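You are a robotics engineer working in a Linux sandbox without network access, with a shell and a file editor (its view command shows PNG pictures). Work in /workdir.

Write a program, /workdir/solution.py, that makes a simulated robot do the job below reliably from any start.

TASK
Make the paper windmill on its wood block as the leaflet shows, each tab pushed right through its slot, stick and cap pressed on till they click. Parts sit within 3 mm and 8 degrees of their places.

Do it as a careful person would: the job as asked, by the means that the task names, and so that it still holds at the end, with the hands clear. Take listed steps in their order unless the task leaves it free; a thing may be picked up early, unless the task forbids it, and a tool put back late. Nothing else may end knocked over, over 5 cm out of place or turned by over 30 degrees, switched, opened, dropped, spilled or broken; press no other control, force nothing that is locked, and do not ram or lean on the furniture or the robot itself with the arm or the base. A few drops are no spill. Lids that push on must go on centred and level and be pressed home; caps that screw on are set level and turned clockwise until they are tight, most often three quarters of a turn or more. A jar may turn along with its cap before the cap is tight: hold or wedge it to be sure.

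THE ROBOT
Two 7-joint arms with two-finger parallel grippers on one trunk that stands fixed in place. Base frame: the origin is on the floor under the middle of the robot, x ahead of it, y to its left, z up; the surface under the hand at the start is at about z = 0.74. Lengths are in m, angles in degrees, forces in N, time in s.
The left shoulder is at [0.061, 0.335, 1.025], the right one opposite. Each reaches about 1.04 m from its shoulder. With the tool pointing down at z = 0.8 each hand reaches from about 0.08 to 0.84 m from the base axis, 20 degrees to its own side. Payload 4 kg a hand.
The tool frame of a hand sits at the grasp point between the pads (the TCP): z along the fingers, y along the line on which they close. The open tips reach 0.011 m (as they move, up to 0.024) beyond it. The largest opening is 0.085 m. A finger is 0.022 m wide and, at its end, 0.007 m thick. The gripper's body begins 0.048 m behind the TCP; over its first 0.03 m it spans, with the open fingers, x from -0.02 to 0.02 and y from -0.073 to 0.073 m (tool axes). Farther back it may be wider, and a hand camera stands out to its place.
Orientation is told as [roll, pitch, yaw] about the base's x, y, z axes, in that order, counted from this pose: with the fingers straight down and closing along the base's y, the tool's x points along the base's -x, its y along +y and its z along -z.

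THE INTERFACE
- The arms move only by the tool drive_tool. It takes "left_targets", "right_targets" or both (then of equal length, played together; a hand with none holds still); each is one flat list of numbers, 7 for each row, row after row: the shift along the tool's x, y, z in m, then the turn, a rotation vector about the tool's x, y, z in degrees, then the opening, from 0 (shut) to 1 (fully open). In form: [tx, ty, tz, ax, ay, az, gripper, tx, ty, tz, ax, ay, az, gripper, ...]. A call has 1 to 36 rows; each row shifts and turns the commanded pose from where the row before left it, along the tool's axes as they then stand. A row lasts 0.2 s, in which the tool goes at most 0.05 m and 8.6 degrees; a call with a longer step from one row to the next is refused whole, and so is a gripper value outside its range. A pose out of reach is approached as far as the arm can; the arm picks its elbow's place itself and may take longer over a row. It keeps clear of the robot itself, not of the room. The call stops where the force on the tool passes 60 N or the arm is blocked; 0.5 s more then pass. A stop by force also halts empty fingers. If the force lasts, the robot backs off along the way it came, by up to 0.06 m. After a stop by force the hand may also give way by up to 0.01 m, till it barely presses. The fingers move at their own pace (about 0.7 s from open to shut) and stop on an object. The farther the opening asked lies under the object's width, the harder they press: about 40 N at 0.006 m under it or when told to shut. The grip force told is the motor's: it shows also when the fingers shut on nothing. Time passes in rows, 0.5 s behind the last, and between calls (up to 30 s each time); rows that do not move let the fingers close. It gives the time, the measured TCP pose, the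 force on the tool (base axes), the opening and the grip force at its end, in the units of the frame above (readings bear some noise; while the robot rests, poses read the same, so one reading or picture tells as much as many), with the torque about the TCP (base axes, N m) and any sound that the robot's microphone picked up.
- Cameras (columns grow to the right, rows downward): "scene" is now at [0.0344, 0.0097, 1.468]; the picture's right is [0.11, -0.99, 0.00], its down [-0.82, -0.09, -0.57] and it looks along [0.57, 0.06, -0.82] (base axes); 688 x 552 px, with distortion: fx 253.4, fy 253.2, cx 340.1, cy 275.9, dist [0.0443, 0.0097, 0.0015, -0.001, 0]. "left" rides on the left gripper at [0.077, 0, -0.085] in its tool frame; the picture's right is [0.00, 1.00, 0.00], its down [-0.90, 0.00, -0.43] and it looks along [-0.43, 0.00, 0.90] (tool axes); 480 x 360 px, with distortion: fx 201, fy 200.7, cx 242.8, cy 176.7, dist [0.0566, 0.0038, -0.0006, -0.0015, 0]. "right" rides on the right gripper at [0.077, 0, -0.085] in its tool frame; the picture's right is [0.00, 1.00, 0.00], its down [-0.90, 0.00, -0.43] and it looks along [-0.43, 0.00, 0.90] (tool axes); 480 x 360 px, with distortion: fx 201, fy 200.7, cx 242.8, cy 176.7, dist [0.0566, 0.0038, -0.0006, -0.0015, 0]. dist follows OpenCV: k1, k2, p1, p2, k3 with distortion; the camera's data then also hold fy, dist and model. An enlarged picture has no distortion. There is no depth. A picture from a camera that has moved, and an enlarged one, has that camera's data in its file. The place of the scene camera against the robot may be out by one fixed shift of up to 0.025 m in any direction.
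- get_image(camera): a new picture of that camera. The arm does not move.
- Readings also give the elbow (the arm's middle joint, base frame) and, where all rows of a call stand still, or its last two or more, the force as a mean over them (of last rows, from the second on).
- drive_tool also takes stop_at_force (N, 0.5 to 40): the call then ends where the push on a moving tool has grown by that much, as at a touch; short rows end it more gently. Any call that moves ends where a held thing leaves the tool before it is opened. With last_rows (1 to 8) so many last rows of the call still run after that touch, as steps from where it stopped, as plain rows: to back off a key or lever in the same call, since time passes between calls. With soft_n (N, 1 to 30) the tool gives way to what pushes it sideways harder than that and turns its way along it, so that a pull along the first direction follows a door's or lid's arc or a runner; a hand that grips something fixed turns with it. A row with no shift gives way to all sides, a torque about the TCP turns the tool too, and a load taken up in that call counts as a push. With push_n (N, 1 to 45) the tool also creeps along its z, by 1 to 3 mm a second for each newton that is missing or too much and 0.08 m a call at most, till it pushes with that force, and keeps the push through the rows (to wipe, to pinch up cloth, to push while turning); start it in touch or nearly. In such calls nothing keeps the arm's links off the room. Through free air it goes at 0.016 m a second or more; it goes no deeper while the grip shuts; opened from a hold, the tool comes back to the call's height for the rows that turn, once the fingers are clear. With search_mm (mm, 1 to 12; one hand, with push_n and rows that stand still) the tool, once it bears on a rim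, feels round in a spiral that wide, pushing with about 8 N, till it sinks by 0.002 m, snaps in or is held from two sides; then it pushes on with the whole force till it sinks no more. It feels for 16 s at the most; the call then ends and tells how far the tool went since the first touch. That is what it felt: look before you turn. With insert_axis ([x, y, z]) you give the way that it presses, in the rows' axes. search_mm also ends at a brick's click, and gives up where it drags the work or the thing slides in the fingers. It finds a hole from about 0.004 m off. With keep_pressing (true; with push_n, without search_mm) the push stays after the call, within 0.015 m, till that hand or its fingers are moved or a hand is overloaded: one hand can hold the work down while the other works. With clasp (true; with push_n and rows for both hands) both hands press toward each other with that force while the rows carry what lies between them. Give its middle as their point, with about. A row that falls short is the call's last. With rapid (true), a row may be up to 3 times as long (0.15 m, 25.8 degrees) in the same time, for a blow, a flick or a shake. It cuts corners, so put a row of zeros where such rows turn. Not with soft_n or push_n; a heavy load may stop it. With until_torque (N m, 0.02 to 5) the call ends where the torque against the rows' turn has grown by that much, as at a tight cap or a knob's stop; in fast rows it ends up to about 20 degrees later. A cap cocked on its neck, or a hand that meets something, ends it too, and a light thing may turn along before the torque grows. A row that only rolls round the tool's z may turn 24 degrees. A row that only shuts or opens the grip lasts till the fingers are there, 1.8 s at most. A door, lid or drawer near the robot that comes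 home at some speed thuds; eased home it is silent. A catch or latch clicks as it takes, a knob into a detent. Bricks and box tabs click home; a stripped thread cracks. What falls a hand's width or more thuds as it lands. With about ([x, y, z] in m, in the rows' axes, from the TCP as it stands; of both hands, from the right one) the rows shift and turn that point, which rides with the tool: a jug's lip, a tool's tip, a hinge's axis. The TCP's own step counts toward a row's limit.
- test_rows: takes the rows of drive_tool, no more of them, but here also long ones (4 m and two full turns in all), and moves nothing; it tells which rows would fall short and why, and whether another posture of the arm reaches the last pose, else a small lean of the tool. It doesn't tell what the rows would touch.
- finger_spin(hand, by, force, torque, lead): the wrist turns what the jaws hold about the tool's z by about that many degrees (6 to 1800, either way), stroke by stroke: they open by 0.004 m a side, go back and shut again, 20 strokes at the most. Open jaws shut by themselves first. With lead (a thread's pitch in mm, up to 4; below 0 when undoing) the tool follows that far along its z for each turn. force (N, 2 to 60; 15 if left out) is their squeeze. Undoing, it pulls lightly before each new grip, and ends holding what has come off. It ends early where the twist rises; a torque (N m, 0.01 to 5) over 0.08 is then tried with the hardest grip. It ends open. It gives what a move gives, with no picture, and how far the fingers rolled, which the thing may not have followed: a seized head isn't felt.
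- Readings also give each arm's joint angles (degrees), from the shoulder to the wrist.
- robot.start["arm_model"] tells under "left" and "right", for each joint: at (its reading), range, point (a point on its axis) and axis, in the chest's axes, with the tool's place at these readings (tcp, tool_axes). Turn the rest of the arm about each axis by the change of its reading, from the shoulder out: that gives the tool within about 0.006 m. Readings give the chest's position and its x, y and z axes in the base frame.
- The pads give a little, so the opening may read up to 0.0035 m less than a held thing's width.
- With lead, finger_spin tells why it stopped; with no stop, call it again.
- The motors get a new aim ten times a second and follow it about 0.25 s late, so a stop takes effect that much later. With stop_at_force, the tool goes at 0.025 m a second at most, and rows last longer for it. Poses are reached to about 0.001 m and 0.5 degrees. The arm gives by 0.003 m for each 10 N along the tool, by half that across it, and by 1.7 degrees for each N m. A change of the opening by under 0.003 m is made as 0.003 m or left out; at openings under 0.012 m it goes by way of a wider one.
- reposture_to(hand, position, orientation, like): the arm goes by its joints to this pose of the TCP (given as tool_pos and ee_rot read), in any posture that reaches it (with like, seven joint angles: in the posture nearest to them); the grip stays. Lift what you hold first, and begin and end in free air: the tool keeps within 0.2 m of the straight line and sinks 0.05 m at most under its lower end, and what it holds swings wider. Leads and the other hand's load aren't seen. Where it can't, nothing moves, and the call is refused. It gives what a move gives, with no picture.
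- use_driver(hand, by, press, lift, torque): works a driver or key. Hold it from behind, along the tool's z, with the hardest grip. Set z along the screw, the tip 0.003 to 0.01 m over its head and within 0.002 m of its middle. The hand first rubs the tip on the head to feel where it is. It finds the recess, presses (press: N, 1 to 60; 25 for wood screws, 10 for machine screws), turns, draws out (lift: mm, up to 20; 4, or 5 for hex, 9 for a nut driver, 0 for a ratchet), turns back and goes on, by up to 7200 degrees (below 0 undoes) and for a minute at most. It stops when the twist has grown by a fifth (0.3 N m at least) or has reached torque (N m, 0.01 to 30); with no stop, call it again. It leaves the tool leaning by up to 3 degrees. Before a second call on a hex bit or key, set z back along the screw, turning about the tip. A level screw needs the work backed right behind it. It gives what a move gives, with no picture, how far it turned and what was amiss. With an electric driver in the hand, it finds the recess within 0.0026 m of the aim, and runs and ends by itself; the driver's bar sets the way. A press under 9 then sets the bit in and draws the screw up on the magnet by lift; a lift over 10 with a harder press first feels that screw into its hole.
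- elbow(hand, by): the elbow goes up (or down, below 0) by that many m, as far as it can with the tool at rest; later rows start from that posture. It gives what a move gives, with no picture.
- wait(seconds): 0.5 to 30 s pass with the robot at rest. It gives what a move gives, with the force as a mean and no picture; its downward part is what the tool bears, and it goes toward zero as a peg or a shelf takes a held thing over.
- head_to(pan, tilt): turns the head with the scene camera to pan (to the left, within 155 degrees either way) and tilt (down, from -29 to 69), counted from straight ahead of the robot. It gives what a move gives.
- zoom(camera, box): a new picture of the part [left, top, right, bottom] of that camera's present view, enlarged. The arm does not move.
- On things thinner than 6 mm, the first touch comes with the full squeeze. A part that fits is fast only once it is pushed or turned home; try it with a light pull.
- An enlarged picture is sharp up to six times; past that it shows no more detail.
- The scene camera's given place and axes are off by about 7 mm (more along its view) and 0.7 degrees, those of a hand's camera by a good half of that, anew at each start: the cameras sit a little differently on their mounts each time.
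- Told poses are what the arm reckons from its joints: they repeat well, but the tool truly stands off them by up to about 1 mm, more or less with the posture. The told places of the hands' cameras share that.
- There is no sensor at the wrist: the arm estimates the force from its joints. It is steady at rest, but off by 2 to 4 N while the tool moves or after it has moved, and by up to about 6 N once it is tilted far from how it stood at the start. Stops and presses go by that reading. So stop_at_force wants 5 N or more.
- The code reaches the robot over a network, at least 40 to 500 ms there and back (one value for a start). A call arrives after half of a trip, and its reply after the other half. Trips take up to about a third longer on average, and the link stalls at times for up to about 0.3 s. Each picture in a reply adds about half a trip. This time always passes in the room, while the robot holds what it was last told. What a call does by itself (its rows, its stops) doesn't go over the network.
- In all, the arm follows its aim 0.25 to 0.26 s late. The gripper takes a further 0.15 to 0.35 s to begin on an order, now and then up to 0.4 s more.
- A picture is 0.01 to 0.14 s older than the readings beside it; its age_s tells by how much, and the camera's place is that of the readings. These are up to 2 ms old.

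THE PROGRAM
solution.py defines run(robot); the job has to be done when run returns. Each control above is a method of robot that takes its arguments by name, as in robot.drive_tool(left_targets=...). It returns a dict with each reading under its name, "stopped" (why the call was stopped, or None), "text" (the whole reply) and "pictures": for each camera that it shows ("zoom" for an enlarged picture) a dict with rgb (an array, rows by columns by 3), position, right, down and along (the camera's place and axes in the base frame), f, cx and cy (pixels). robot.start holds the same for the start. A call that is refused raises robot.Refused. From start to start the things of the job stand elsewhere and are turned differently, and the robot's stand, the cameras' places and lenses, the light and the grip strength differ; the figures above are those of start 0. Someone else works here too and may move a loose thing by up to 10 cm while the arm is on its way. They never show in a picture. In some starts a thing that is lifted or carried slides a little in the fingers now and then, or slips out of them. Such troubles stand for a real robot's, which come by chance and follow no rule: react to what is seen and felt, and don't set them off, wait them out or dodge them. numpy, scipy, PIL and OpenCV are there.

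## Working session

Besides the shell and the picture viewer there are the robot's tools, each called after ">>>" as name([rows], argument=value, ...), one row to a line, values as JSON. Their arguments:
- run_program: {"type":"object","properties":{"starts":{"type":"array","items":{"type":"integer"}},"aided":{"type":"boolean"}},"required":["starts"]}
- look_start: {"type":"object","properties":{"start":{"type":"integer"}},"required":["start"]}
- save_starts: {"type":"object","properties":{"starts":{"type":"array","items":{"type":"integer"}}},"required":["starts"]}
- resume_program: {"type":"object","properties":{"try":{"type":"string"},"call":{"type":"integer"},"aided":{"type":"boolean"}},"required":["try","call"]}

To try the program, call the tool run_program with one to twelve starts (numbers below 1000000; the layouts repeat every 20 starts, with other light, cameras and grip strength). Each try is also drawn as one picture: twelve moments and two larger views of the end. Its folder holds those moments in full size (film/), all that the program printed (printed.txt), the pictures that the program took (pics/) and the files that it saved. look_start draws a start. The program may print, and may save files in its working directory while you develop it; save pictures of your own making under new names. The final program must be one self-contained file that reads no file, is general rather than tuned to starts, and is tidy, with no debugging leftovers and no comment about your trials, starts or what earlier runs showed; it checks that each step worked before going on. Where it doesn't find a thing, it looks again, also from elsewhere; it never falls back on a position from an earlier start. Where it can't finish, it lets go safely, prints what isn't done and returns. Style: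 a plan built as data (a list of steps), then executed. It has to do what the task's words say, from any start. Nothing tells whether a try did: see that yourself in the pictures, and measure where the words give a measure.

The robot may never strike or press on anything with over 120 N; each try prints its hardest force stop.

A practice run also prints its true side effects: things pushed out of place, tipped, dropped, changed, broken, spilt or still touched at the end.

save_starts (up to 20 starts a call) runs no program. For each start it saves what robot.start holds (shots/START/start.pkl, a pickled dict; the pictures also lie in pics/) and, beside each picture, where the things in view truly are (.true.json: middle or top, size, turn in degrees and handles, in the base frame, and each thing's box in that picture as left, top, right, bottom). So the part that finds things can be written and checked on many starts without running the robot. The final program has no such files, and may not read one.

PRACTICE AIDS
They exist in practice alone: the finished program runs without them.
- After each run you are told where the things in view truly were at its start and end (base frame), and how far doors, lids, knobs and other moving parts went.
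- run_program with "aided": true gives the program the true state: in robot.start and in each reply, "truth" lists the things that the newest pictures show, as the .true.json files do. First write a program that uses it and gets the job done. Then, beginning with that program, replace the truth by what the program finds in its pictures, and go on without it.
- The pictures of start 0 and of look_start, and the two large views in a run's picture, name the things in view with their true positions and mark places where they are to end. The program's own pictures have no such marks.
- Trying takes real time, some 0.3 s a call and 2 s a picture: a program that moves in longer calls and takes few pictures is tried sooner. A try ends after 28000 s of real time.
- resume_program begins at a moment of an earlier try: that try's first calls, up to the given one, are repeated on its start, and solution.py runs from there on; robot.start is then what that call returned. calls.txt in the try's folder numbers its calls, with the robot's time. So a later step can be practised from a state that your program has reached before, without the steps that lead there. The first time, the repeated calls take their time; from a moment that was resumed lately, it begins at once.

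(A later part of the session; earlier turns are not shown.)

```bash
cd /workdir; cat src/e_card.py src/f_fold.py src/z_plan.py; cat dev/dbg.py dev/t1.py dev/mk.sh
```

```text
# ---------------------------------------------------------------- the card onto the pin

# The card is pinched at this point of its rim, on the strip that does not fold.
PINCH_AT, PINCH_DEPTH, PINCH_TILT = (113.6, -25.9), 16.0, 10.0


def under_rim(card, azimuth, tilt, depth, lift):
    """The open hand lying nearly level, its lower finger `depth` under the card's rim and raising it by `lift`."""
    rot = attitude(azimuth, 90 - tilt, 90)
    upward = rot[:, 1] * np.sign(rot[2, 1])
    rim = within(card, *PINCH_AT, lift - CARD_THICK) - heading(azimuth) * lift ** 2 / 330
    return Pose(rim + rot[:, 2] * depth + upward * 10, rot, 20.0)


def see_card(job, hand, view, guess, level=True):
    """The card's frame from one picture."""
    found = insist(find_hub(view, guess.origin, 25), "the card")
    guess = Frame(found.origin, turned(UP * wrap(facing(found) - facing(guess), 90)) @ guess.axes)
    return fit_card([view], [guess], level=level)[0]


def take_card(job):
    """Slip a finger under the card's rim, raise the rim until the hand lies in the card's plane, and pinch it."""
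    hand = job.right
    card = job.card = see_card(job, job.left, job.look_down(job.left, job.card.origin, attitude(PLACING_AZIMUTH, 25), 85, 240), job.card)
    note("card", card.origin - job.board.origin, facing(card))
    card = card._replace(origin=at_height(card.origin, job.board.origin[2]))
    job.left.travel(shifted(job.left.pose, vec(0, 100, 100)))
    azimuth = facing(card) - 33
    entry = under_rim(card, azimuth, 33, PINCH_DEPTH + 3, -1.5)
    hand.travel(shifted(entry, 36 * heading(azimuth) + UP * 15), job.clear_height + 20)
    hand.settle(shifted(entry, 36 * heading(azimuth)))
    hand.go(entry, step=8)
    hand.go(*(under_rim(card, azimuth, 33 + s * (PINCH_TILT - 33), PINCH_DEPTH + 3 - 3 * s, 25 * s) for s in (0.25, 0.5, 0.75, 1, 1)), step=3, turn=3)
    hand.take(0, CARD_THICK, "the card")
    note("pinch", hand.width, hand.reading("wrist_force"))
    axes = turned(heading(azimuth + 90) * -PINCH_TILT) @ card.axes
    return Frame(hand.pose.tip - hand.rot[:, 2] * (PINCH_DEPTH + 1) - axes @ vec(*PINCH_AT, -CARD_THICK / 2), axes)


def overlook(job):
    """A picture from high above the pin, where the left hand is clear of the card."""
    job.left.travel(job.left.viewpoint(job.pin + UP * 290, attitude(PLACING_AZIMUTH, LEAN), 60.0))


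def thread_card(job):
    """Bring the card's hole over the pin under the left hand's camera, and slide it about on the pin until it drops."""
    hand = job.right
    overlook(job)
    if not on_pin(job, job.left.look(job.pin, 20), BEAD, 0.0):
        raise Failed("the first bead is not on the pin")
    top, card, held = job.pin + UP * PIN_LENGTH, take_card(job), hand.pose
    goal = carrying(held, card, Frame(top + UP * 12, turned(UP * wrap(facing(job.board) - 55 - facing(card))) @ card.axes))
    hand.rise(30, 6)
    hand.go(*(pose._replace(tip=at_height(pose.tip, top[2] + 65)) for pose in (held, goal)), goal, step=25, turn=4)
    overlook(job)

    def sight():
        guess = carried(card, held, hand.pose)
        seen = see_card(job, job.left, job.left.look(guess.origin, 85), guess, level=False)
        note("card in hand", seen.origin - guess.origin, rotvec_of(seen.axes @ guess.axes.T), seen.origin - top)
        return seen, hand.pose

    for height in (5, 2):
        card, held = sight()
        hand.settle(shifted(held, top + UP * height - card.origin))
    hand.bear_down(shifted(held, top - UP * 7 - card.origin))
    for miss in [np.zeros(3)] * 2 + [radius * heading(azimuth) for radius in (1.3, 2.4) for azimuth in range(0, 360, 90)]:
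        card, held = sight()
        if card.origin[2] < top[2] - 3.5:
            break
        hand.go(*[shifted(held, flat(top + miss - card.origin))] * 2, step=1)
    else:
        raise Failed("the card did not go on the pin")
    hand.go(shifted(hand.pose, -UP * 5), step=1.5)
    hand.release(14)
    hand.go(shifted(hand.pose, -flat(hand.rot[:, 2]) * 45), step=5)
    hand.rise(70)
    job.card = level_frame(job.pin + UP * BEAD_REST, facing(card))


def see_threaded_card(job):
    overlook(job)
    card = see_card(job, job.left, job.left.look(job.card.origin, 85), job.card, level=False)
    note("card left", card.origin - job.card.origin, rotvec_of(card.axes @ job.card.axes.T))
    if np.linalg.norm(card.origin - job.card.origin) > 5:
        raise Failed("the card does not lie on the bead")
    job.card = level_frame(at_height(card.origin, job.card.origin[2]), facing(card))


# ---------------------------------------------------------------- turning the card on the pin

# Each vane is folded while its cut points this way.
STATION = -70.0
# The lean and the force with which the left hand holds the card down: folded vanes must pass under it, or the right hand work beside it.
FOR_TURNING, FOR_FOLDING = (30.0, 10.0), (40.0, 22.0)


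def clamp_pose(job, lean):
    """The left fingers on the card either side of the pin, leaning back to leave the way to the slot free."""
    rot = attitude(STATION + 180, lean, 0)
    return Pose(job.card.origin - 2.5 * heading(STATION) - 11 * rot[:, 0], rot, 9.0)


def hold_down(job, hold):
    """Press the card onto the bead; half folded, it would tip over if it were left alone."""
    if job.hold == hold:
        return
    hand, (lean, force) = job.left, hold
    clamp = clamp_pose(job, lean)
    if job.hold is None:
        hand.travel(drawn_back(clamp, 45), job.card.origin[2] + 45)
        hand.settle(drawn_back(clamp, 3))
    else:
        hand.go(clamp, turn=4)
    job.hold = hold
    hand.press(force)
    note("clamp", hand.pose.tip - clamp.tip, hand.reading("wrist_force"), hand.width)


def let_up(job):
    """Take the left hand off the card, and out of the right camera's way."""
    if job.hold is not None:
        job.hold = None
        job.left.ease_off()
        note("unloaded", job.left.pose.tip - clamp_pose(job, 40).tip, job.left.reading("wrist_force"))
        job.left.go(drawn_back(opened(job.left.pose, 13), 3), drawn_back(opened(job.left.pose, 13), 45), step=8)
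        note("let up", job.left.pose.tip - clamp_pose(job, 40).tip)
    job.left.travel(shifted(clamp_pose(job, 40), heading(STATION + 180) * 110 + UP * 90), job.clear_height)


def measure_card(job):
    """The right hand learns how its camera sits, and where the card lies."""
    let_up(job)
    let_handle_go(job)
    attitudes = [attitude(-85, 40, 180), attitude(-110, 25, 135), attitude(-100, 10, 45), attitude(-70, 30, 90)]
    hub = calibrate(job.right, job.card, attitudes, -np.inf)
    job.shade = np.sign(strips_seen(job.right.look(hub.origin, 100), hub, 5))
    job.hub = hub._replace(origin=hub.origin - UP * 0.5)
    note("hub", job.hub.origin - job.card.origin, facing(job.hub) - facing(job.card), job.right.mount, job.shade)


def see_hub(job):
    """Measure the card with the right hand's camera, from the posture in which that hand folds."""
    hand, middle = job.right, job.hub.origin + 15 * heading(STATION)
    pose = hand.viewpoint(middle, attitude(STATION, 30, 90), 60.0)
    _, down, along = hand.eye(pose)[1].T
    hand.travel(shifted(pose, -220 * unit(along - 0.15 * down)), middle[2] + 70)
    view = hand.look(middle, 100)
    wheel = insist(find_wheel(view, job.hub, job.shade), "the card on the pin")
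    job.hub = level_frame(wheel.origin, facing(wheel))
    job.card = job.card._replace(axes=job.hub.axes)
    return view, wheel


def see_vane(job, number):
    view, wheel = see_hub(job)
    return view, quarter_turned(wheel, number)


def push_round(job, by):
    """Turn the card by pushing the edge of a strip with the shut fingers."""
    hand = job.right
    number = round(wrap(-110 - by / 2 - facing(job.hub)) / 90) % 4
    u, v, normal = (112, -27.5, -45) if by > 0 else (105, -1, 90) if number in job.creased else (107, 32.5, 45)

    def pusher(angle, clear=0.0):
        frame = level_frame(job.hub.origin, facing(job.hub) + 90 * number + angle)
        azimuth = facing(frame) + wrap(normal - 90, 180)
        return Pose(within(frame, *(vec(u, v) + (11 + clear) * polar(normal)), -6.5), attitude(azimuth, 12, 90), 0.0)

    hand.travel(shifted(pusher(0, 8), UP * 14), job.hub.origin[2] + 60)
    hand.go(pusher(0, 8), step=8)
    hand.go(*(pusher(angle) for angle in np.linspace(0, by, int(abs(by) / 6) + 2)), pusher(by), pusher(by, 8), step=8)
    job.hub = level_frame(job.hub.origin, facing(job.hub) + by / 2)
    hand.go(shifted(hand.pose, UP * 65), step=25)


def turn_card(job, azimuth):
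    """Turn the card until its first vane points that way."""
    for _ in range(8):
        see_hub(job)
        by = wrap(azimuth - facing(job.hub))
        note("to turn", by)
        if abs(by) < 4:
            return
        push_round(job, np.clip(by, -100, 100))
    raise Failed("the card did not turn as far as it should")


# ---------------------------------------------------------------- folding

# The ends of the pads are rounded, so they hold a fold as if they were this much farther apart.
PAD_ROUNDING = 1.7
# Angles of the vane, of its tip and of the hand, on the way to the slot and on into it.
TO_THE_SLOT = [(48, 153, 31), (54, 157, 28), (60, 158, 24), (66, 157.5, 22)]
INTO_THE_SLOT = [(69, 156, 20), (72, 154.5, 18), (75, 153.5, 16), (78, 153, 15), (80, 153, 14), (82, 153, 13)]
# From these angles of the vane on, its tab is right through the slot, and so tight in it that it does not creep back.
THROUGH_ANGLE, WEDGED_ANGLE = 77.0, 82.5


def jaws(vane, corner, gap, tilt, finger, v=15.0):
    """The hand astride a fold, with the end of one pad (finger -1 is the inner, 1 the outer) at corner = (u, z)."""
    u, z = corner - finger * gap / 2 * polar(-tilt)
    return Pose(within(vane, u, v, z), attitude(facing(vane), tilt, 90), gap)


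def jaws_round(vane, vane_angle, tip_angle, tilt, width):
    """The hand that holds the vane and its tip at these angles: the inner pad's end on the tip, the outer pad on the vane."""
    along, off, closing = polar(vane_angle + tip_angle), polar(vane_angle + tip_angle - 90), polar(-tilt)
    span = width + PAD_ROUNDING
    if vane_angle <= 90 - tilt:
        reach = (span - CARD_THICK + CARD_THICK / 2 * off @ closing) / -(along @ closing)
    else:
        outside = polar(vane_angle - 90)
        reach = (CARD_THICK / 2 * (1 - off @ outside) - span * closing @ outside) / (along @ outside)
    return jaws(vane, ridge_of(vane_angle) + reach * along + CARD_THICK / 2 * off + PAD_ROUNDING / 2 * closing, width, tilt, -1)


def flatten(job, vane):
    """Smooth out a vane whose creases have gone wrong."""
    job.right.go(*(jaws(vane, vec(u, z), 0, 30, 0, 30) for u, z in ((35, 105), (35, 60), (72, 4), (112, 4), (112, 50))), step=8)


def crease(job, vane):
    """Bend the tip up and then the vane, each from below with the outer finger."""
    hand, tip_hinge, hinge = job.right, vec(VANE_HINGE + VANE_LENGTH, 5), vec(VANE_HINGE, 0)

    def outer(v, *corners):
        return [jaws(vane, np.array(corner), 60, 35, 1, v) for corner in corners]

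    hand.go(*outer(15, (140, 40), (137, -14)), step=25)
    hand.go(*outer(15, (122, -14), (121.5, -1.5), *(tip_hinge + 50 * polar(t) - 14 * polar(55) for t in (20, 35, 55)),
                   *(tip_hinge + 36 * polar(t) for t in (75, 95, 115, 125))), step=7)
    hinges(job, "A")
    # For the vane the hand moves aside, so that the raised tab passes by the gripper's body.
    hand.go(*outer(15, *(tip_hinge + 36 * polar(t) for t in (100, 75))), *outer(25, (94, 10)), *outer(36, (83, -7)), step=10)
    hand.go(*outer(36, (72, -7), (69, 0), *(hinge + 32 * polar(t) - 12 * polar(55) for t in (30, 55)),
                   *(hinge + 21 * polar(t) for t in (75, 99))), step=6)
    hinges(job, "B")
    hand.go(*outer(36, (65, 17), (95, 25), (95, 65)), step=14)
    hinges(job, "C-")


def tuck(job, vane):
    """Roll the tip inwards between the jaws until its tab clicks into the slot."""
    hand, before = job.right, job.link.clicks
    hand.go(*(jaws(vane, vec(u, z), 60, 35, -1) for u, z in ((85, 90), (80, 55))), step=14)
    hand.go(*(jaws(vane, vec(u, z), gap, 35, -1) for u, z, gap in ((72, 55, 45), (45, 55, 45), (33, 45, 45), (30, 35, 45), (35, 29, 35))),
            jaws_round(vane, 44, 135, 35, 24), *[jaws_round(vane, 44, 147, 33, 14)] * 3, step=6)
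    hinges(job, "C")
    width = hand.width
    for shapes in (TO_THE_SLOT, *([shape] for shape in INTO_THE_SLOT)):
        poses = [jaws_round(vane, *shape, width)._replace(gap=hand.gap) for shape in shapes]
        hand.go(*poses, poses[-1], step=2.5)
        hinges(job, (shapes[-1], width))
        if job.link.clicks > before:
            break
    clear = opened(hand.pose, 34)
    hand.go(clear, clear, clear, shifted(clear, -50 * clear.rot[:, 2] + 8 * vane.axes[:, 0]), step=12)
    if job.link.clicks == before:
        raise Failed("the tab did not click into its slot")


def seat(job, vane):
    """Push the ridge towards the hub with the shut fingertips, which drives the tab on."""
    def tips(u, z):
        return jaws(vane, vec(u, z), 0, 45, 0, 22)

    # The push runs down towards the bead, so that it does not tip the card.
    end = tips(job.seating_depth, 32.5 - 0.35 * (53 - job.seating_depth))
    job.right.travel(tips(70, 62))
    job.right.go(*[tips(68, 39)] * 2, tips(62, 35.6), step=12)
    job.right.go(end, end, end, step=2)
    hinges(job, "seat %.1f" % job.seating_depth)
    note("   at", relative(vane, job.right.pose.tip), job.right.reading("wrist_force") @ vane.axes, job.left.reading("wrist_force"))
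    job.right.go(tips(61, 38), tips(66, 67), step=8)


def fold_vane(job, number):
    """Bring a vane to the station, fold it, and drive its tab right through the slot."""
    job.now = number
    hold_down(job, FOR_TURNING)
    turn_card(job, STATION - 90 * number)
    hold_down(job, FOR_FOLDING)
    seen = see_vane(job, number)
    if not fold_angle(*seen):
        if not stands_creased(*seen):
            if number in job.creased:
                flatten(job, quarter_turned(job.hub, number))
            job.creased.add(number)
            crease(job, quarter_turned(job.hub, number))
            if not stands_creased(*see_vane(job, number)):
                raise Failed("the creases did not take")
        tuck(job, quarter_turned(job.hub, number))
    for _ in range(3):
        seat(job, quarter_turned(job.hub, number))
        angle = fold_angle(*see_vane(job, number))
        hinges(job, "seen %.1f" % angle)
        if angle == 0:
            raise Failed("the tab has come out of its slot")
        if angle >= WEDGED_ANGLE:
            return
        job.seating_depth = max(job.seating_depth - 2, 35)
    if angle < THROUGH_ANGLE:
        raise Failed("the tab did not go right through its slot")


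# ---------------------------------------------------------------- finishing

def loose_tabs(angles):
    note("angles", angles)
    return np.flatnonzero(angles < THROUGH_ANGLE - 2).tolist()


def true_up(job):
    """Turn the wheel to stand as on the leaflet, and fold again any vane whose tab has worked loose."""
    for _ in range(3):
        let_up(job)
        turn_card(job, facing(job.board) - 45)
        loose = loose_tabs(fold_angles(*see_hub(job)))
        if not loose:
            return
        for number in loose:
            fold_vane(job, number)
    raise Failed("the tabs do not stay in their slots")


def see_wheel(job):
    """Look straight down on the folded wheel, whose middle is where the pin now stands."""
    view = job.look_down(job.left, job.card.origin, attitude(PLACING_AZIMUTH, LEAN), 100, 230)
    job.card = insist(find_wheel(view, job.card, job.shade), "the wheel")
    job.pin = at_height(job.card.origin, job.pin[2])
    return view


def press_cap(job):
    press_home(job, job.pin + UP * (CAP_REST + 1 + CAP.height), attitude(PLACING_AZIMUTH, LEAN), "the cap")


def check_windmill(job):
    """See that the cap and the tabs are in place and the wheel stands as it should, and take the hands away."""
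    view = see_wheel(job)
    if loose_tabs(fold_angles(view, job.card)):
        raise Failed("a tab is out of its slot")
    if not on_pin(job, view, CAP, CAP_REST):
        raise Failed("the cap is not on the pin")
    let_up(job)
    if abs(wrap(facing(job.board) - 45 - facing(job.card))) > 5:
        turn_card(job, facing(job.board) - 45)
    job.right.travel(PARKED, job.clear_height)


# ---------------------------------------------------------------- the plan

Step = namedtuple("Step", "what action arguments")
TRIES = 4

PLAN = [
    Step("find the card and the board", find_work, ()),
    Step("set the stick on the handle's pegs", set_stick, ()),
    Step("press the stick on", press_stick, ()),
    Step("find the pin", locate_pin, ()),
    Step("hold the handle down", hold_handle, ()),
    Step("put the first bead on the pin", thread_part, (BEAD, 0.0)),
    Step("let the handle go", let_handle_go, ()),
    Step("put the card on the pin", thread_card, ()),
    Step("feel that the handle lies in its pockets", hold_handle, ()),
    Step("see that the card lies on the bead", see_threaded_card, ()),
    Step("measure the card on the pin", measure_card, ()),
    *(Step(f"fold vane {number + 1} and push its tab through its slot", fold_vane, (number,)) for number in range(4)),
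    Step("turn the wheel to stand as on the leaflet", true_up, ()),
    Step("hold the handle down again", hold_handle, ()),
    Step("find the pin in the wheel", see_wheel, ()),
    Step("put the second bead on the pin", thread_part, (BEAD, BEAD_REST)),
    Step("put the cap on the pin", thread_part, (CAP, CAP_REST)),
    Step("press the cap on", press_cap, ()),
    Step("let the handle go again", let_handle_go, ()),
    Step("check the windmill", check_windmill, ()),
]


def let_go(job, hands):
    """Put back what these hands still hold, and lift them off the work."""
    for hand in hands:
        try:
            if hand.pressing:
                hand.ease_off()
            if hand.taken_at is not None and hand.width > hand.gap + 0.5:
                hand.travel(shifted(hand.taken_at, UP * 8), job.clear_height)
                hand.bear_down(shifted(hand.taken_at, UP * 1), 2)
            if hand.taken_at is not None:
                hand.release(hand.gap + 16)
                hand.go(drawn_back(hand.pose, 35), step=6)
            if job.board is not None and hand.pose.tip[2] < job.clear_height - 5:
                hand.rise(job.clear_height - hand.pose.tip[2], 20)
        except Failed as trouble:
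            print(f"While letting go: {trouble}.")


def perform(job, step):
    for _ in range(TRIES):
        try:
            step.action(job, *step.arguments)
            return True
        except Failed as trouble:
            print(f"Trying to {step.what}: {trouble}.")
            let_go(job, [hand for hand in (job.right, job.left) if not hand.pressing])
    return False


def run(robot):
    job = Job(robot)
    for index, step in enumerate(PLAN):
        if not perform(job, step):
            let_go(job, (job.right, job.left))
            print("Not done: " + "; ".join(left.what for left in PLAN[index:]) + ".")
            return
    print("The windmill is finished.")

# ---- development hooks (not part of the final program)
import pickle, os, time
from PIL import Image
_count=[0]; TAG=['']
_call=Link.call
def _logged(self, control, **a):
    r=_call(self, control, **a); _count[0]+=1
    for k,p in (r.get('pictures') or {}).items():
        side=a.get('camera','scene')
        tool=Rotation.from_euler("xyz", self.readings[side+'_ee_rot'], degrees=True).as_matrix() @ DOWNWARD if side!='scene' else np.eye(3)
        os.makedirs('v',exist_ok=True)
        pickle.dump(dict(pic=p,tool=tool,side=side,read={k:v for k,v in self.readings.items() if k!='pictures'}),open('v/%03d_%s.pkl'%(_count[0],TAG[0]),'wb'))
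    if control in ('drive_tool','reposture_to','elbow','wait'):
        R=self.readings
        with open('log.txt','a') as f:
            for h in ('left','right'):
                if h+'_targets' in a or a.get('hand')==h: print(_count[0],TAG[0],R['t'],h[0],len(a.get(h+'_targets',[]))//7,np.round(1000*np.array(R[h+'_tool_pos']),1),R[h+'_ee_rot'],'w',R[h+'_grip_width'],'F',R[h+'_wrist_force'],'J',np.round(R[h+'_joint angles']).astype(int),'E',np.round(1000*np.array(R[h+'_elbow'])).astype(int),r.get('stopped') or '',*[l for l in r['text'].splitlines() if l.startswith('heard')],file=f)
    if r.get('stopped'): print('   call',_count[0],r['stopped'][:90])
    return r
Link.call=_logged
def truth(link,name,all=False):
    o=[t for t in link.readings.get('truth',[]) if t['name']==name]
    return o if all else (o[0] if o else None)
def state(h):
    r=h.link.readings
    print('  ',h.side,'t',r['t'],'tip',h.pose.tip.round(1),'w',round(h.width,1),'F',h.reading('wrist_force'),'J',h.reading('joint angles').round().astype(int))
np.set_printoptions(linewidth=200,suppress=True,precision=2)
def note(*a):
    with open('notes.txt','a') as f: print('#%d'%_count[0],*[round(float(x),2) if isinstance(x,(float,np.floating)) else x for x in a],file=f)
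_print=print
def print(*a,**k):
    if 'file' not in k: note(*a)
    _print(*a,**k)
_settle=Hand.settle
def _s(self,goal):
    n=_count[0]; _settle(self,goal)
    if not self.is_at(goal,1.3): note('settle',_count[0]-n,self.pose.tip-goal.tip,rotvec_of(self.rot@goal.rot.T))
Hand.settle=_s
import base64
def save_job(job,name):
    d={k:(tuple(v) if isinstance(v,Frame) else v) for k,v in job.__dict__.items() if k not in('link','left','right','loose')}
    d={k:('F',v) if isinstance(job.__dict__[k],Frame) else ('V',v) for k,v in d.items()}
    d['_h']={h.side:(h.mount,h.gap,h.joints.__dict__) for h in (job.left,job.right)}; d['_p']=(job.left.pressing,job.right.pressing,job.link.clicks)
    d['_pics']={k:{a:b for a,b in p.items() if a!='rgb'} for k,p in job.link.robot.start['pictures'].items()}
    d['_start']={k:job.link.robot.start[k] for k in ('arm_model','chest position')}; d['_n']=_count[0]; d['_read']={k:v for k,v in job.link.readings.items() if k!='pictures'}
    pickle.dump(d,open('job_%s.pkl'%name,'wb')); note('== saved',name,'t',job.link.readings['t'])
def load_job(robot,blob):
    d=pickle.loads(base64.b64decode(blob)); robot.start.update({**d.pop('_read'),**robot.start,**d.pop('_start')}); robot.start['pictures']=d.pop('_pics'); _count[0]=d.pop('_n')
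    job=Job(robot); job.left.pressing,job.right.pressing,job.link.clicks=d.pop('_p',(False,False,0))
    for side,(m,g,j) in d.pop('_h').items(): h=getattr(job,side); h.mount,h.gap=m,g; h.joints.__dict__.update(j)
    for k,(t,v) in d.items(): setattr(job,k,Frame(*v) if t=='F' else v)
    return job
def hinges(job,tag):
    l=job.link.readings; d={t['name']:t for t in l.get('truth',[])}
    n=('first','second','third','fourth')[job.now]
    g=lambda k:d.get('windmill card %s %s'%(n,k),{}).get('now')
    c=d.get('windmill card',{})
    note(str(tag)[:14],*([g('vane'),g('tip'),'tilt',c.get('tilt')] if d else []),'F',round(float(np.linalg.norm(l['right_wrist_force'])),1),'clicks',job.link.clicks,'L',l['left_wrist_force'])
import traceback
_perform=perform
def run(robot):
    job=load_job(robot,BLOB) if BLOB else Job(robot)
    for i in range(FIRST,min(LAST,len(PLAN)-1)+1):
        TAG[0]='s%d'%i
        try: ok=perform(job,PLAN[i])
        except Exception: print(traceback.format_exc()[-700:]); return
        if not ok: print('NOT DONE',PLAN[i].what); return
        save_job(job,'s%d'%i)
    print('FINISHED')
#!/bin/bash
# mk.sh TAIL [job.pkl|-] [FIRST] [LAST] -> solution.py with debug hooks
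cd /workdir
cat src/*.py dev/dbg.py > solution.py
if [ -f "$2" ]; then echo "BLOB='$(base64 -w0 $2)'" >> solution.py; else echo "BLOB=None" >> solution.py; fi
echo "FIRST,LAST=${3:-0},${4:-99}" >> solution.py
cat $1 >> solution.py
python3 -m pyflakes solution.py 2>/dev/null | grep -v 'imported but' ; python3 -c "compile(open('/workdir/solution.py').read(),'s','exec')"
```

```bash
cd /workdir; for s in 44 45 51 53 61 46; do echo "=== $s"; grep -n -A3 -E "seat |seen " runs/040_start$s/notes.txt | grep -E "seat|seen|   at" | head -14 | cut -c1-170; done
```

```text
=== 44
52:#130 seat 41.0 82.6 147.9 tilt 1 F 13.0 clicks 2 L [-3.0, 5.1, 23.7]
53-#130    at [46.31 23.8  31.98] [ 7.64  2.7  10.2 ] [-3.   5.1 23.7]
55:#133 seen 83.5 82.6 147.9 tilt 1 F 1.7 clicks 2 L [-1.9, 3.2, 22.4]
74:#162 seat 41.0 78.1 151.4 tilt 3 F 13.2 clicks 3 L [-2.5, 2.5, 24.3]
75-#162    at [46.88 24.08 31.82] [ 7.09  4.77 10.1 ] [-2.5  2.5 24.3]
77:#165 seen 77.0 78.1 151.4 tilt 0 F 1.7 clicks 3 L [-1.0, 1.5, 23.3]
78:#168 seat 39.0 84.3 146.5 tilt 4 F 12.2 clicks 3 L [-2.1, 3.6, 24.4]
79-#168    at [43.77 24.01 32.22] [ 6.77  0.64 10.1 ] [-2.1  3.6 24.4]
81:#171 seen 84.5 84.3 146.4 tilt 1 F 3.0 clicks 3 L [-1.0, 0.6, 23.0]
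100:#200 seat 39.0 84.7 146.1 tilt 3 F 13.5 clicks 4 L [-3.5, 5.9, 23.4]
101-#200    at [44.37 24.49 32.45] [ 6.6   3.58 11.2 ] [-3.5  5.9 23.4]
103:#203 seen 85.0 84.6 146.2 tilt 1 F 3.2 clicks 4 L [-2.6, 3.9, 22.1]
122:#231 seat 39.0 84.8 146.1 tilt 2 F 11.0 clicks 5 L [-4.2, 2.8, 23.4]
123-#231    at [44.64 23.78 31.98] [4.58 2.75 9.6 ] [-4.2  2.8 23.4]
=== 45
54:#132 seat 41.0 78.5 151.2 tilt 5 F 12.7 clicks 2 L [-4.5, 10.9, 22.3]
55-#132    at [48.68 23.56 33.46] [ 8.97 -0.66  8.9 ] [-4.5 10.9 22.3]
57:#135 seen 78.0 78.6 151.0 tilt 4 F 2.5 clicks 2 L [-2.6, 9.0, 21.8]
58:#138 seat 39.0 78.8 150.9 tilt 12 F 10.6 clicks 2 L [-4.3, 10.0, 22.5]
59-#138    at [44.71 23.61 31.03] [ 6.09 -2.55  8.3 ] [-4.3 10.  22.5]
61:#141 seen 78.0 78.9 150.8 tilt 4 F 3.0 clicks 2 L [-2.1, 6.7, 22.2]
62:#144 seat 37.0 79.2 150.6 tilt 14 F 11.4 clicks 2 L [-4.5, 9.0, 23.2]
63-#144    at [43.18 22.83 32.  ] [ 7.93 -1.43  8.1 ] [-4.5  9.  23.2]
65:#147 seen 79.0 79.3 150.5 tilt 4 F 3.7 clicks 2 L [-3.3, 6.3, 22.5]
84:#176 seat 35.0 84.8 146.1 tilt 2 F 17.2 clicks 3 L [-0.9, 3.1, 22.8]
85-#176    at [44.56 22.66 33.27] [12.   -1.95 12.2 ] [-0.9  3.1 22.8]
87:#179 seen 85.0 84.6 146.2 tilt 1 F 3.7 clicks 3 L [0.0, 1.5, 22.4]
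107:#208 seat 35.0 85.0 146.0 tilt 3 F 15.8 clicks 4 L [-3.0, 7.2, 22.2]
108-#208    at [43.19 23.68 33.9 ] [11.34 -1.13 10.9 ] [-3.   7.2 22.2]
=== 51
52:#128 seat 41.0 78.2 151.4 tilt 4 F 13.1 clicks 2 L [-5.0, 6.1, 23.4]
53-#128    at [49.93 23.79 33.62] [8.89 0.01 9.6 ] [-5.   6.1 23.4]
55:#131 seen 78.0 78.4 151.2 tilt 3 F 1.4 clicks 2 L [-3.0, 3.5, 21.9]
56:#134 seat 39.0 78.6 151.0 tilt 13 F 8.2 clicks 2 L [-4.8, 6.2, 22.7]
57-#134    at [45.03 23.21 32.72] [5.05 0.69 6.4 ] [-4.8  6.2 22.7]
59:#137 seen 77.0 78.8 150.8 tilt 3 F 2.0 clicks 2 L [-3.4, 3.1, 21.6]
60:#140 seat 37.0 79.3 150.6 tilt 13 F 12.7 clicks 2 L [-5.6, 5.9, 22.3]
61-#140    at [44.47 23.42 32.28] [9.86 1.19 7.9 ] [-5.6  5.9 22.3]
63:#143 seen 79.0 79.4 150.4 tilt 3 F 1.9 clicks 2 L [-3.2, 3.2, 21.2]
81:#171 seat 35.0 84.8 146.0 tilt 2 F 18.3 clicks 3 L [-3.1, 2.9, 22.8]
82-#171    at [44.72 24.24 33.79] [12.73  2.94 12.8 ] [-3.1  2.9 22.8]
84:#174 seen 84.0 84.6 146.2 tilt 1 F 2.5 clicks 3 L [-1.1, 0.0, 20.5]
106:#205 seat 35.0 84.8 146.1 tilt 2 F 16.0 clicks 4 L [-5.7, 6.2, 23.2]
107-#205    at [43.64 24.82 34.12] [12.29  1.6  10.1 ] [-5.7  6.2 23.2]
=== 53
53:#127 seat 41.0 78.6 151.1 tilt 5 F 13.3 clicks 2 L [-4.1, 5.8, 22.7]
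54-#127    at [48.59 23.54 34.26] [11.51  1.68  6.4 ] [-4.1  5.8 22.7]
56:#130 seen 79.0 78.7 150.9 tilt 4 F 1.4 clicks 2 L [-2.9, 3.4, 19.4]
57:#133 seat 39.0 78.9 150.8 tilt 13 F 8.4 clicks 2 L [-4.8, 5.4, 20.6]
58-#133    at [43.98 22.49 32.09] [7.54 1.01 3.6 ] [-4.8  5.4 20.6]
60:#136 seen 79.0 79.0 150.7 tilt 4 F 1.6 clicks 2 L [-2.2, 5.9, 20.7]
61:#139 seat 37.0 79.3 150.5 tilt 12 F 11.6 clicks 2 L [-4.4, 7.8, 21.4]
62-#139    at [43.78 22.1  31.82] [9.01 2.17 7.  ] [-4.4  7.8 21.4]
64:#142 seen 79.0 79.4 150.4 tilt 4 F 1.6 clicks 2 L [-1.9, 3.3, 23.1]
84:#172 seat 35.0 84.8 146.1 tilt 1 F 12.8 clicks 3 L [-0.3, 3.0, 24.2]
85-#172    at [44.46 23.32 33.26] [10.    1.96  7.8 ] [-0.3  3.  24.2]
87:#175 seen 85.0 84.6 146.2 tilt 2 F 1.2 clicks 3 L [2.8, 2.3, 20.7]
107:#204 seat 35.0 84.9 146.0 tilt 3 F 15.2 clicks 4 L [-3.2, 3.6, 22.9]
108-#204    at [44.61 23.22 33.26] [11.49  1.88  9.7 ] [-3.2  3.6 22.9]
=== 61
52:#131 seat 41.0 78.5 151.2 tilt 5 F 14.7 clicks 2 L [-4.1, 6.9, 23.8]
53-#131    at [48.82 24.18 33.17] [12.87  0.71  7.1 ] [-4.1  6.9 23.8]
55:#134 seen 77.0 78.6 151.1 tilt 4 F 2.2 clicks 2 L [-2.2, 3.8, 22.0]
56:#137 seat 39.0 78.8 150.9 tilt 12 F 12.6 clicks 2 L [-3.8, 5.9, 22.7]
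57-#137    at [44.65 23.52 30.97] [10.79  0.15  6.6 ] [-3.8  5.9 22.7]
59:#140 seen 78.5 79.1 150.5 tilt 3 F 1.8 clicks 2 L [-1.9, 3.2, 22.5]
60:#143 seat 37.0 79.6 150.3 tilt 13 F 14.4 clicks 2 L [-4.1, 5.7, 23.6]
61-#143    at [42.83 23.89 31.43] [12.13  0.92  7.7 ] [-4.1  5.7 23.6]
63:#146 seen 79.5 80.1 149.9 tilt 3 F 2.0 clicks 2 L [-2.1, 3.3, 22.7]
83:#176 seat 35.0 84.9 146.0 tilt 2 F 14.5 clicks 3 L [-2.4, 4.9, 22.1]
84-#176    at [43.45 23.91 33.27] [11.52  0.76  8.8 ] [-2.4  4.9 22.1]
86:#179 seen 85.0 84.6 146.2 tilt 2 F 1.4 clicks 3 L [-1.0, 2.8, 21.6]
105:#207 seat 35.0 84.8 146.0 tilt 2 F 21.0 clicks 4 L [-4.2, 5.8, 23.5]
106-#207    at [44.75 24.5  32.31] [15.84  1.02 13.7 ] [-4.2  5.8 23.5]
=== 46
53:#134 seat 41.0 84.9 146.0 tilt 2 F 13.2 clicks 2 L [-2.4, 8.8, 22.3]
54-#134    at [47.23 23.59 33.27] [9.74 2.13 8.7 ] [-2.4  8.8 22.3]
56:#137 seen 84.5 84.6 146.2 tilt 3 F 1.7 clicks 2 L [-1.7, 7.8, 22.2]
74:#164 seat 41.0 78.7 151.0 tilt 2 F 14.5 clicks 3 L [-0.8, 6.7, 23.4]
75-#164    at [48.26 23.81 32.98] [10.98  1.56  9.3 ] [-0.8  6.7 23.4]
77:#167 seen 77.5 78.8 150.9 tilt 2 F 1.6 clicks 3 L [2.0, 3.2, 20.9]
78:#170 seat 39.0 84.8 146.1 tilt 2 F 15.2 clicks 3 L [1.3, 7.9, 22.6]
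79-#170    at [45.95 22.75 33.37] [11.39  1.13 10.  ] [ 1.3  7.9 22.6]
81:#173 seen 85.5 84.6 146.2 tilt 2 F 1.0 clicks 3 L [2.4, 3.9, 20.7]
101:#202 seat 39.0 84.2 146.6 tilt 1 F 15.9 clicks 4 L [-2.9, 7.8, 24.5]
102-#202    at [45.8  23.41 33.4 ] [10.61  0.98 11.8 ] [-2.9  7.8 24.5]
104:#205 seen 84.5 84.4 146.3 tilt 2 F 1.6 clicks 4 L [-0.5, 4.5, 23.4]
123:#233 seat 39.0 84.8 146.1 tilt 3 F 13.5 clicks 5 L [-1.9, 8.0, 23.9]
124-#233    at [45.79 22.55 32.64] [10.25  1.67  8.6 ] [-1.9  8.  23.9]
```

View /workdir/start0/pics/000_scene.png

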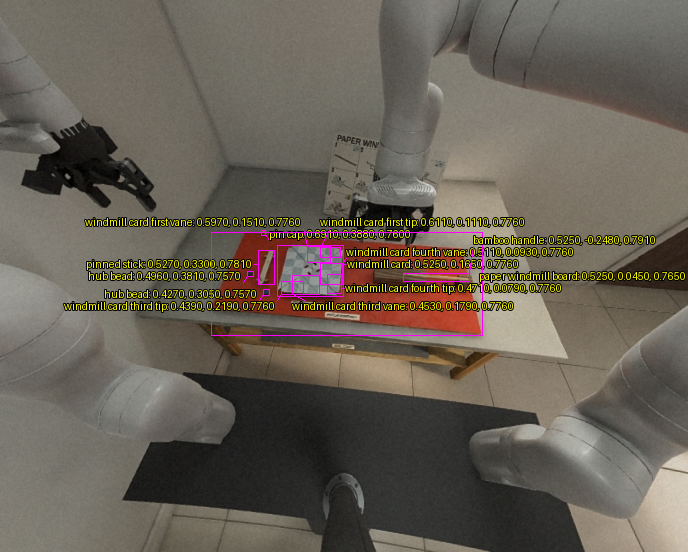

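```bash
cd /workdir; for s in 44 45 46 47 48 49 50 51 52 53 60 61; do echo "=== $s"; grep -E "clamp" runs/040_start$s/notes.txt | head -4 | cut -c1-170; grep -E "seat " runs/040_start$s/notes.txt | head -4 | cut -c1-100; done
```

```text
=== 44
#103 clamp [-0.28  1.71 -1.38] [-0.7  2.8  9.6] 9.5
#113 clamp [ 0.67  0.   -2.13] [-2.1  2.9 21. ] 9.5
#135 clamp [ 0.15 -0.09 -1.58] [ 0.2 -0.3  9.9] 9.2
#144 clamp [ 1.46 -2.14 -2.02] [-1.8  0.6 22.1] 9.5
#130 seat 41.0 82.6 147.9 tilt 1 F 13.0 clicks 2 L [-3.0, 5.1, 23.7]
#162 seat 41.0 78.1 151.4 tilt 3 F 13.2 clicks 3 L [-2.5, 2.5, 24.3]
#168 seat 39.0 84.3 146.5 tilt 4 F 12.2 clicks 3 L [-2.1, 3.6, 24.4]
#200 seat 39.0 84.7 146.1 tilt 3 F 13.5 clicks 4 L [-3.5, 5.9, 23.4]
=== 45
#104 clamp [ 1.05  1.21 -1.78] [-2.2  3.8 10.2] 9.6
#114 clamp [ 2.18  1.49 -2.24] [-2.9 10.  22.5] 9.6
#149 clamp [-0.24  0.1  -1.68] [1.9 2.  9.9] 9.1
#158 clamp [ 0.64 -2.19 -2.11] [ 0.1  3.2 22.3] 9.1
#132 seat 41.0 78.5 151.2 tilt 5 F 12.7 clicks 2 L [-4.5, 10.9, 22.3]
#138 seat 39.0 78.8 150.9 tilt 12 F 10.6 clicks 2 L [-4.3, 10.0, 22.5]
#144 seat 37.0 79.2 150.6 tilt 14 F 11.4 clicks 2 L [-4.5, 9.0, 23.2]
#176 seat 35.0 84.8 146.1 tilt 2 F 17.2 clicks 3 L [-0.9, 3.1, 22.8]
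=== 46
#107 clamp [-0.2   0.05 -1.58] [-0.2  3.7 10.4] 9.2
#117 clamp [ 1.34  0.03 -2.16] [-2.4  8.  21.9] 9.2
#139 clamp [-0.3  -0.11 -1.56] [3.  2.3 9.6] 9.2
#148 clamp [ 0.86 -1.09 -2.05] [ 1.6  3.8 21.9] 9.2
#134 seat 41.0 84.9 146.0 tilt 2 F 13.2 clicks 2 L [-2.4, 8.8, 22.3]
#164 seat 41.0 78.7 151.0 tilt 2 F 14.5 clicks 3 L [-0.8, 6.7, 23.4]
#170 seat 39.0 84.8 146.1 tilt 2 F 15.2 clicks 3 L [1.3, 7.9, 22.6]
#202 seat 39.0 84.2 146.6 tilt 1 F 15.9 clicks 4 L [-2.9, 7.8, 24.5]
=== 47
#100 clamp [ 0.27  0.62 -1.74] [0.1 0.6 9.3] 9.7
#110 clamp [ 0.18 -0.05 -2.19] [-0.1  4.3 22.3] 9.7
#132 clamp [-0.04 -0.38 -1.99] [2.4 0.6 9.8] 7.3
#141 clamp [ 1.26 -1.63 -2.01] [ 0.2  3.1 22.6] 7.3
#127 seat 41.0 84.9 146.0 tilt 1 F 10.9 clicks 2 L [-1.9, 4.7, 22.6]
#160 seat 41.0 83.3 147.3 tilt 3 F 11.9 clicks 3 L [-1.6, 4.3, 23.7]
#192 seat 41.0 84.1 146.7 tilt 1 F 11.2 clicks 4 L [0.5, 5.9, 23.8]
#224 seat 41.0 78.1 151.5 tilt 11 F 7.9 clicks 5 L [0.5, 5.2, 23.3]
=== 48
#109 clamp [ 0.31  0.94 -1.41] [-3.3  4.6 10.5] 8.7
#119 clamp [ 1.12  0.58 -1.77] [-1.3  7.8 22.9] 8.7
#143 clamp [ 0.53  0.3  -1.53] [-0.2  5.2 10.3] 8.7
#152 clamp [ 0.71 -0.83 -1.55] [ 0.1  6.2 22.2] 8.7
#138 seat 41.0 84.7 146.1 tilt 1 F 10.9 clicks 2 L [-2.2, 7.6, 21.7]
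#170 seat 41.0 78.7 151.0 tilt 1 F 11.7 clicks 3 L [-1.1, 6.9, 23.0]
#176 seat 39.0 84.8 146.1 tilt 1 F 10.6 clicks 3 L [-1.9, 6.6, 23.1]
#208 seat 39.0 83.5 147.1 tilt 2 F 11.6 clicks 4 L [-0.2, 4.4, 23.5]
=== 49
#102 clamp [-0.51  1.33 -1.38] [-1.7  1.3  9.9] 8.4
#112 clamp [ 0.86 -0.81 -2.34] [-2.   4.5 22.9] 8.4
#135 clamp [ 1.23 -1.1   0.54] [-1.3  2.9 10.2] 8.4
#144 clamp [ 1.34 -1.91 -1.32] [-0.8  2.5 22.1] 8.4
#130 seat 41.0 84.8 146.1 tilt 2 F 13.5 clicks 2 L [-3.6, 11.4, 28.3]
#189 seat 41.0 84.9 146.0 tilt 1 F 9.0 clicks 3 L [-2.3, 5.9, 22.0]
#220 seat 41.0 83.2 147.4 tilt 2 F 16.6 clicks 4 L [-2.9, 7.6, 27.8]
#252 seat 41.0 84.8 146.0 tilt 1 F 19.5 clicks 5 L [-5.0, 15.6, 37.1]
=== 50
#100 clamp [-0.17  0.95 -0.19] [0.6 2.6 9.7] 8.5
#110 clamp [ 0.97 -0.46 -0.91] [ 0.7  3.7 22.8] 8.5
#132 clamp [ 0.36 -0.76 -0.45] [ 2.5  1.7 10.3] 8.5
#141 clamp [ 0.93 -1.62 -1.12] [ 1.4  1.5 21.7] 8.5
#127 seat 41.0 83.9 146.8 tilt 2 F 9.7 clicks 2 L [-0.4, 4.1, 22.8]
#158 seat 41.0 78.1 151.4 tilt 3 F 10.5 clicks 3 L [-0.8, 3.8, 22.6]
#164 seat 39.0 84.2 146.5 tilt 3 F 8.6 clicks 3 L [-0.4, 2.9, 21.0]
#196 seat 39.0 84.0 146.8 tilt 3 F 10.9 clicks 4 L [-0.8, 5.2, 22.2]
=== 51
#101 clamp [ 1.42  1.39 -2.01] [-3.6  1.8  9.8] 8.0
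#111 clamp [ 1.91  1.08 -2.46] [-3.7  3.7 21.9] 8.0
#145 clamp [ 0.39  0.24 -1.96] [-0.5  0.6 10.5] 8.0
#154 clamp [ 0.19 -1.97 -2.35] [-2.5 -0.4 21.7] 8.0
#128 seat 41.0 78.2 151.4 tilt 4 F 13.1 clicks 2 L [-5.0, 6.1, 23.4]
#134 seat 39.0 78.6 151.0 tilt 13 F 8.2 clicks 2 L [-4.8, 6.2, 22.7]
#140 seat 37.0 79.3 150.6 tilt 13 F 12.7 clicks 2 L [-5.6, 5.9, 22.3]
#171 seat 35.0 84.8 146.0 tilt 2 F 18.3 clicks 3 L [-3.1, 2.9, 22.8]
=== 52
#106 clamp [ 0.34  1.33 -1.57] [2.5 1.4 9.2] 8.0
#116 clamp [ 0.8  -0.76 -2.24] [-0.6  3.1 20.9] 8.0
#139 clamp [ 0.3   0.08 -1.59] [ 3.9 -1.7 10.1] 8.0
#154 clamp [ 0.53 -1.28 -2.31] [ 3.   1.2 21.4] 8.0
#134 seat 41.0 84.8 146.0 tilt 1 F 13.2 clicks 2 L [-0.5, 5.7, 21.1]
#172 seat 41.0 84.2 146.6 tilt 2 F 12.0 clicks 3 L [3.3, 4.4, 24.0]
#203 seat 41.0 84.0 146.7 tilt 2 F 13.2 clicks 4 L [1.5, 3.0, 24.6]
#235 seat 41.0 84.8 146.1 tilt 2 F 12.1 clicks 5 L [0.0, 6.1, 23.4]
=== 53
#99 clamp [ 0.73  0.8  -0.9 ] [-0.1  0.4  9.6] 8.5
#109 clamp [ 2.16  0.98 -1.47] [-2.1  3.1 21.8] 8.5
#144 clamp [-0.01  0.01 -1.1 ] [ 3.4  0.5 10.5] 8.5
#153 clamp [ 1.06 -0.86 -1.36] [-0.6 -1.1 21.6] 8.5
#127 seat 41.0 78.6 151.1 tilt 5 F 13.3 clicks 2 L [-4.1, 5.8, 22.7]
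#133 seat 39.0 78.9 150.8 tilt 13 F 8.4 clicks 2 L [-4.8, 5.4, 20.6]
#139 seat 37.0 79.3 150.5 tilt 12 F 11.6 clicks 2 L [-4.4, 7.8, 21.4]
#172 seat 35.0 84.8 146.1 tilt 1 F 12.8 clicks 3 L [-0.3, 3.0, 24.2]
=== 60
#102 clamp [ 0.2   1.41 -1.28] [0.9 2.8 9.6] 9.2
#112 clamp [ 0.48 -0.1  -1.3 ] [-0.6  2.3 22. ] 9.2
#135 clamp [ 0.17 -0.   -2.01] [ 2.7 -1.6  8.6] 9.2
#144 clamp [ 0.3  -0.63 -1.47] [ 0.3  2.4 26. ] 9.2
#130 seat 41.0 83.2 147.4 tilt 1 F 11.7 clicks 2 L [1.1, 3.1, 21.9]
#161 seat 41.0 80.8 149.3 tilt 2 F 11.2 clicks 3 L [0.2, 2.9, 23.5]
#167 seat 39.0 84.8 146.1 tilt 2 F 11.0 clicks 3 L [3.1, 0.6, 17.5]
#198 seat 39.0 84.8 146.1 tilt 2 F 8.7 clicks 4 L [3.3, -2.5, 14.7]
=== 61
#104 clamp [ 0.68  0.88 -0.76] [-1.6  1.5 10.2] 9.5
#114 clamp [ 1.45  0.67 -1.55] [-2.4  4.9 22.1] 9.5
#148 clamp [ 0.24 -0.09 -1.23] [-0.2 -0.1 10.9] 9.2
#157 clamp [ 0.73 -1.01 -1.23] [-1.2  2.9 21.5] 9.2
#131 seat 41.0 78.5 151.2 tilt 5 F 14.7 clicks 2 L [-4.1, 6.9, 23.8]
#137 seat 39.0 78.8 150.9 tilt 12 F 12.6 clicks 2 L [-3.8, 5.9, 22.7]
#143 seat 37.0 79.6 150.3 tilt 13 F 14.4 clicks 2 L [-4.1, 5.7, 23.6]
#176 seat 35.0 84.9 146.0 tilt 2 F 14.5 clicks 3 L [-2.4, 4.9, 22.1]
```

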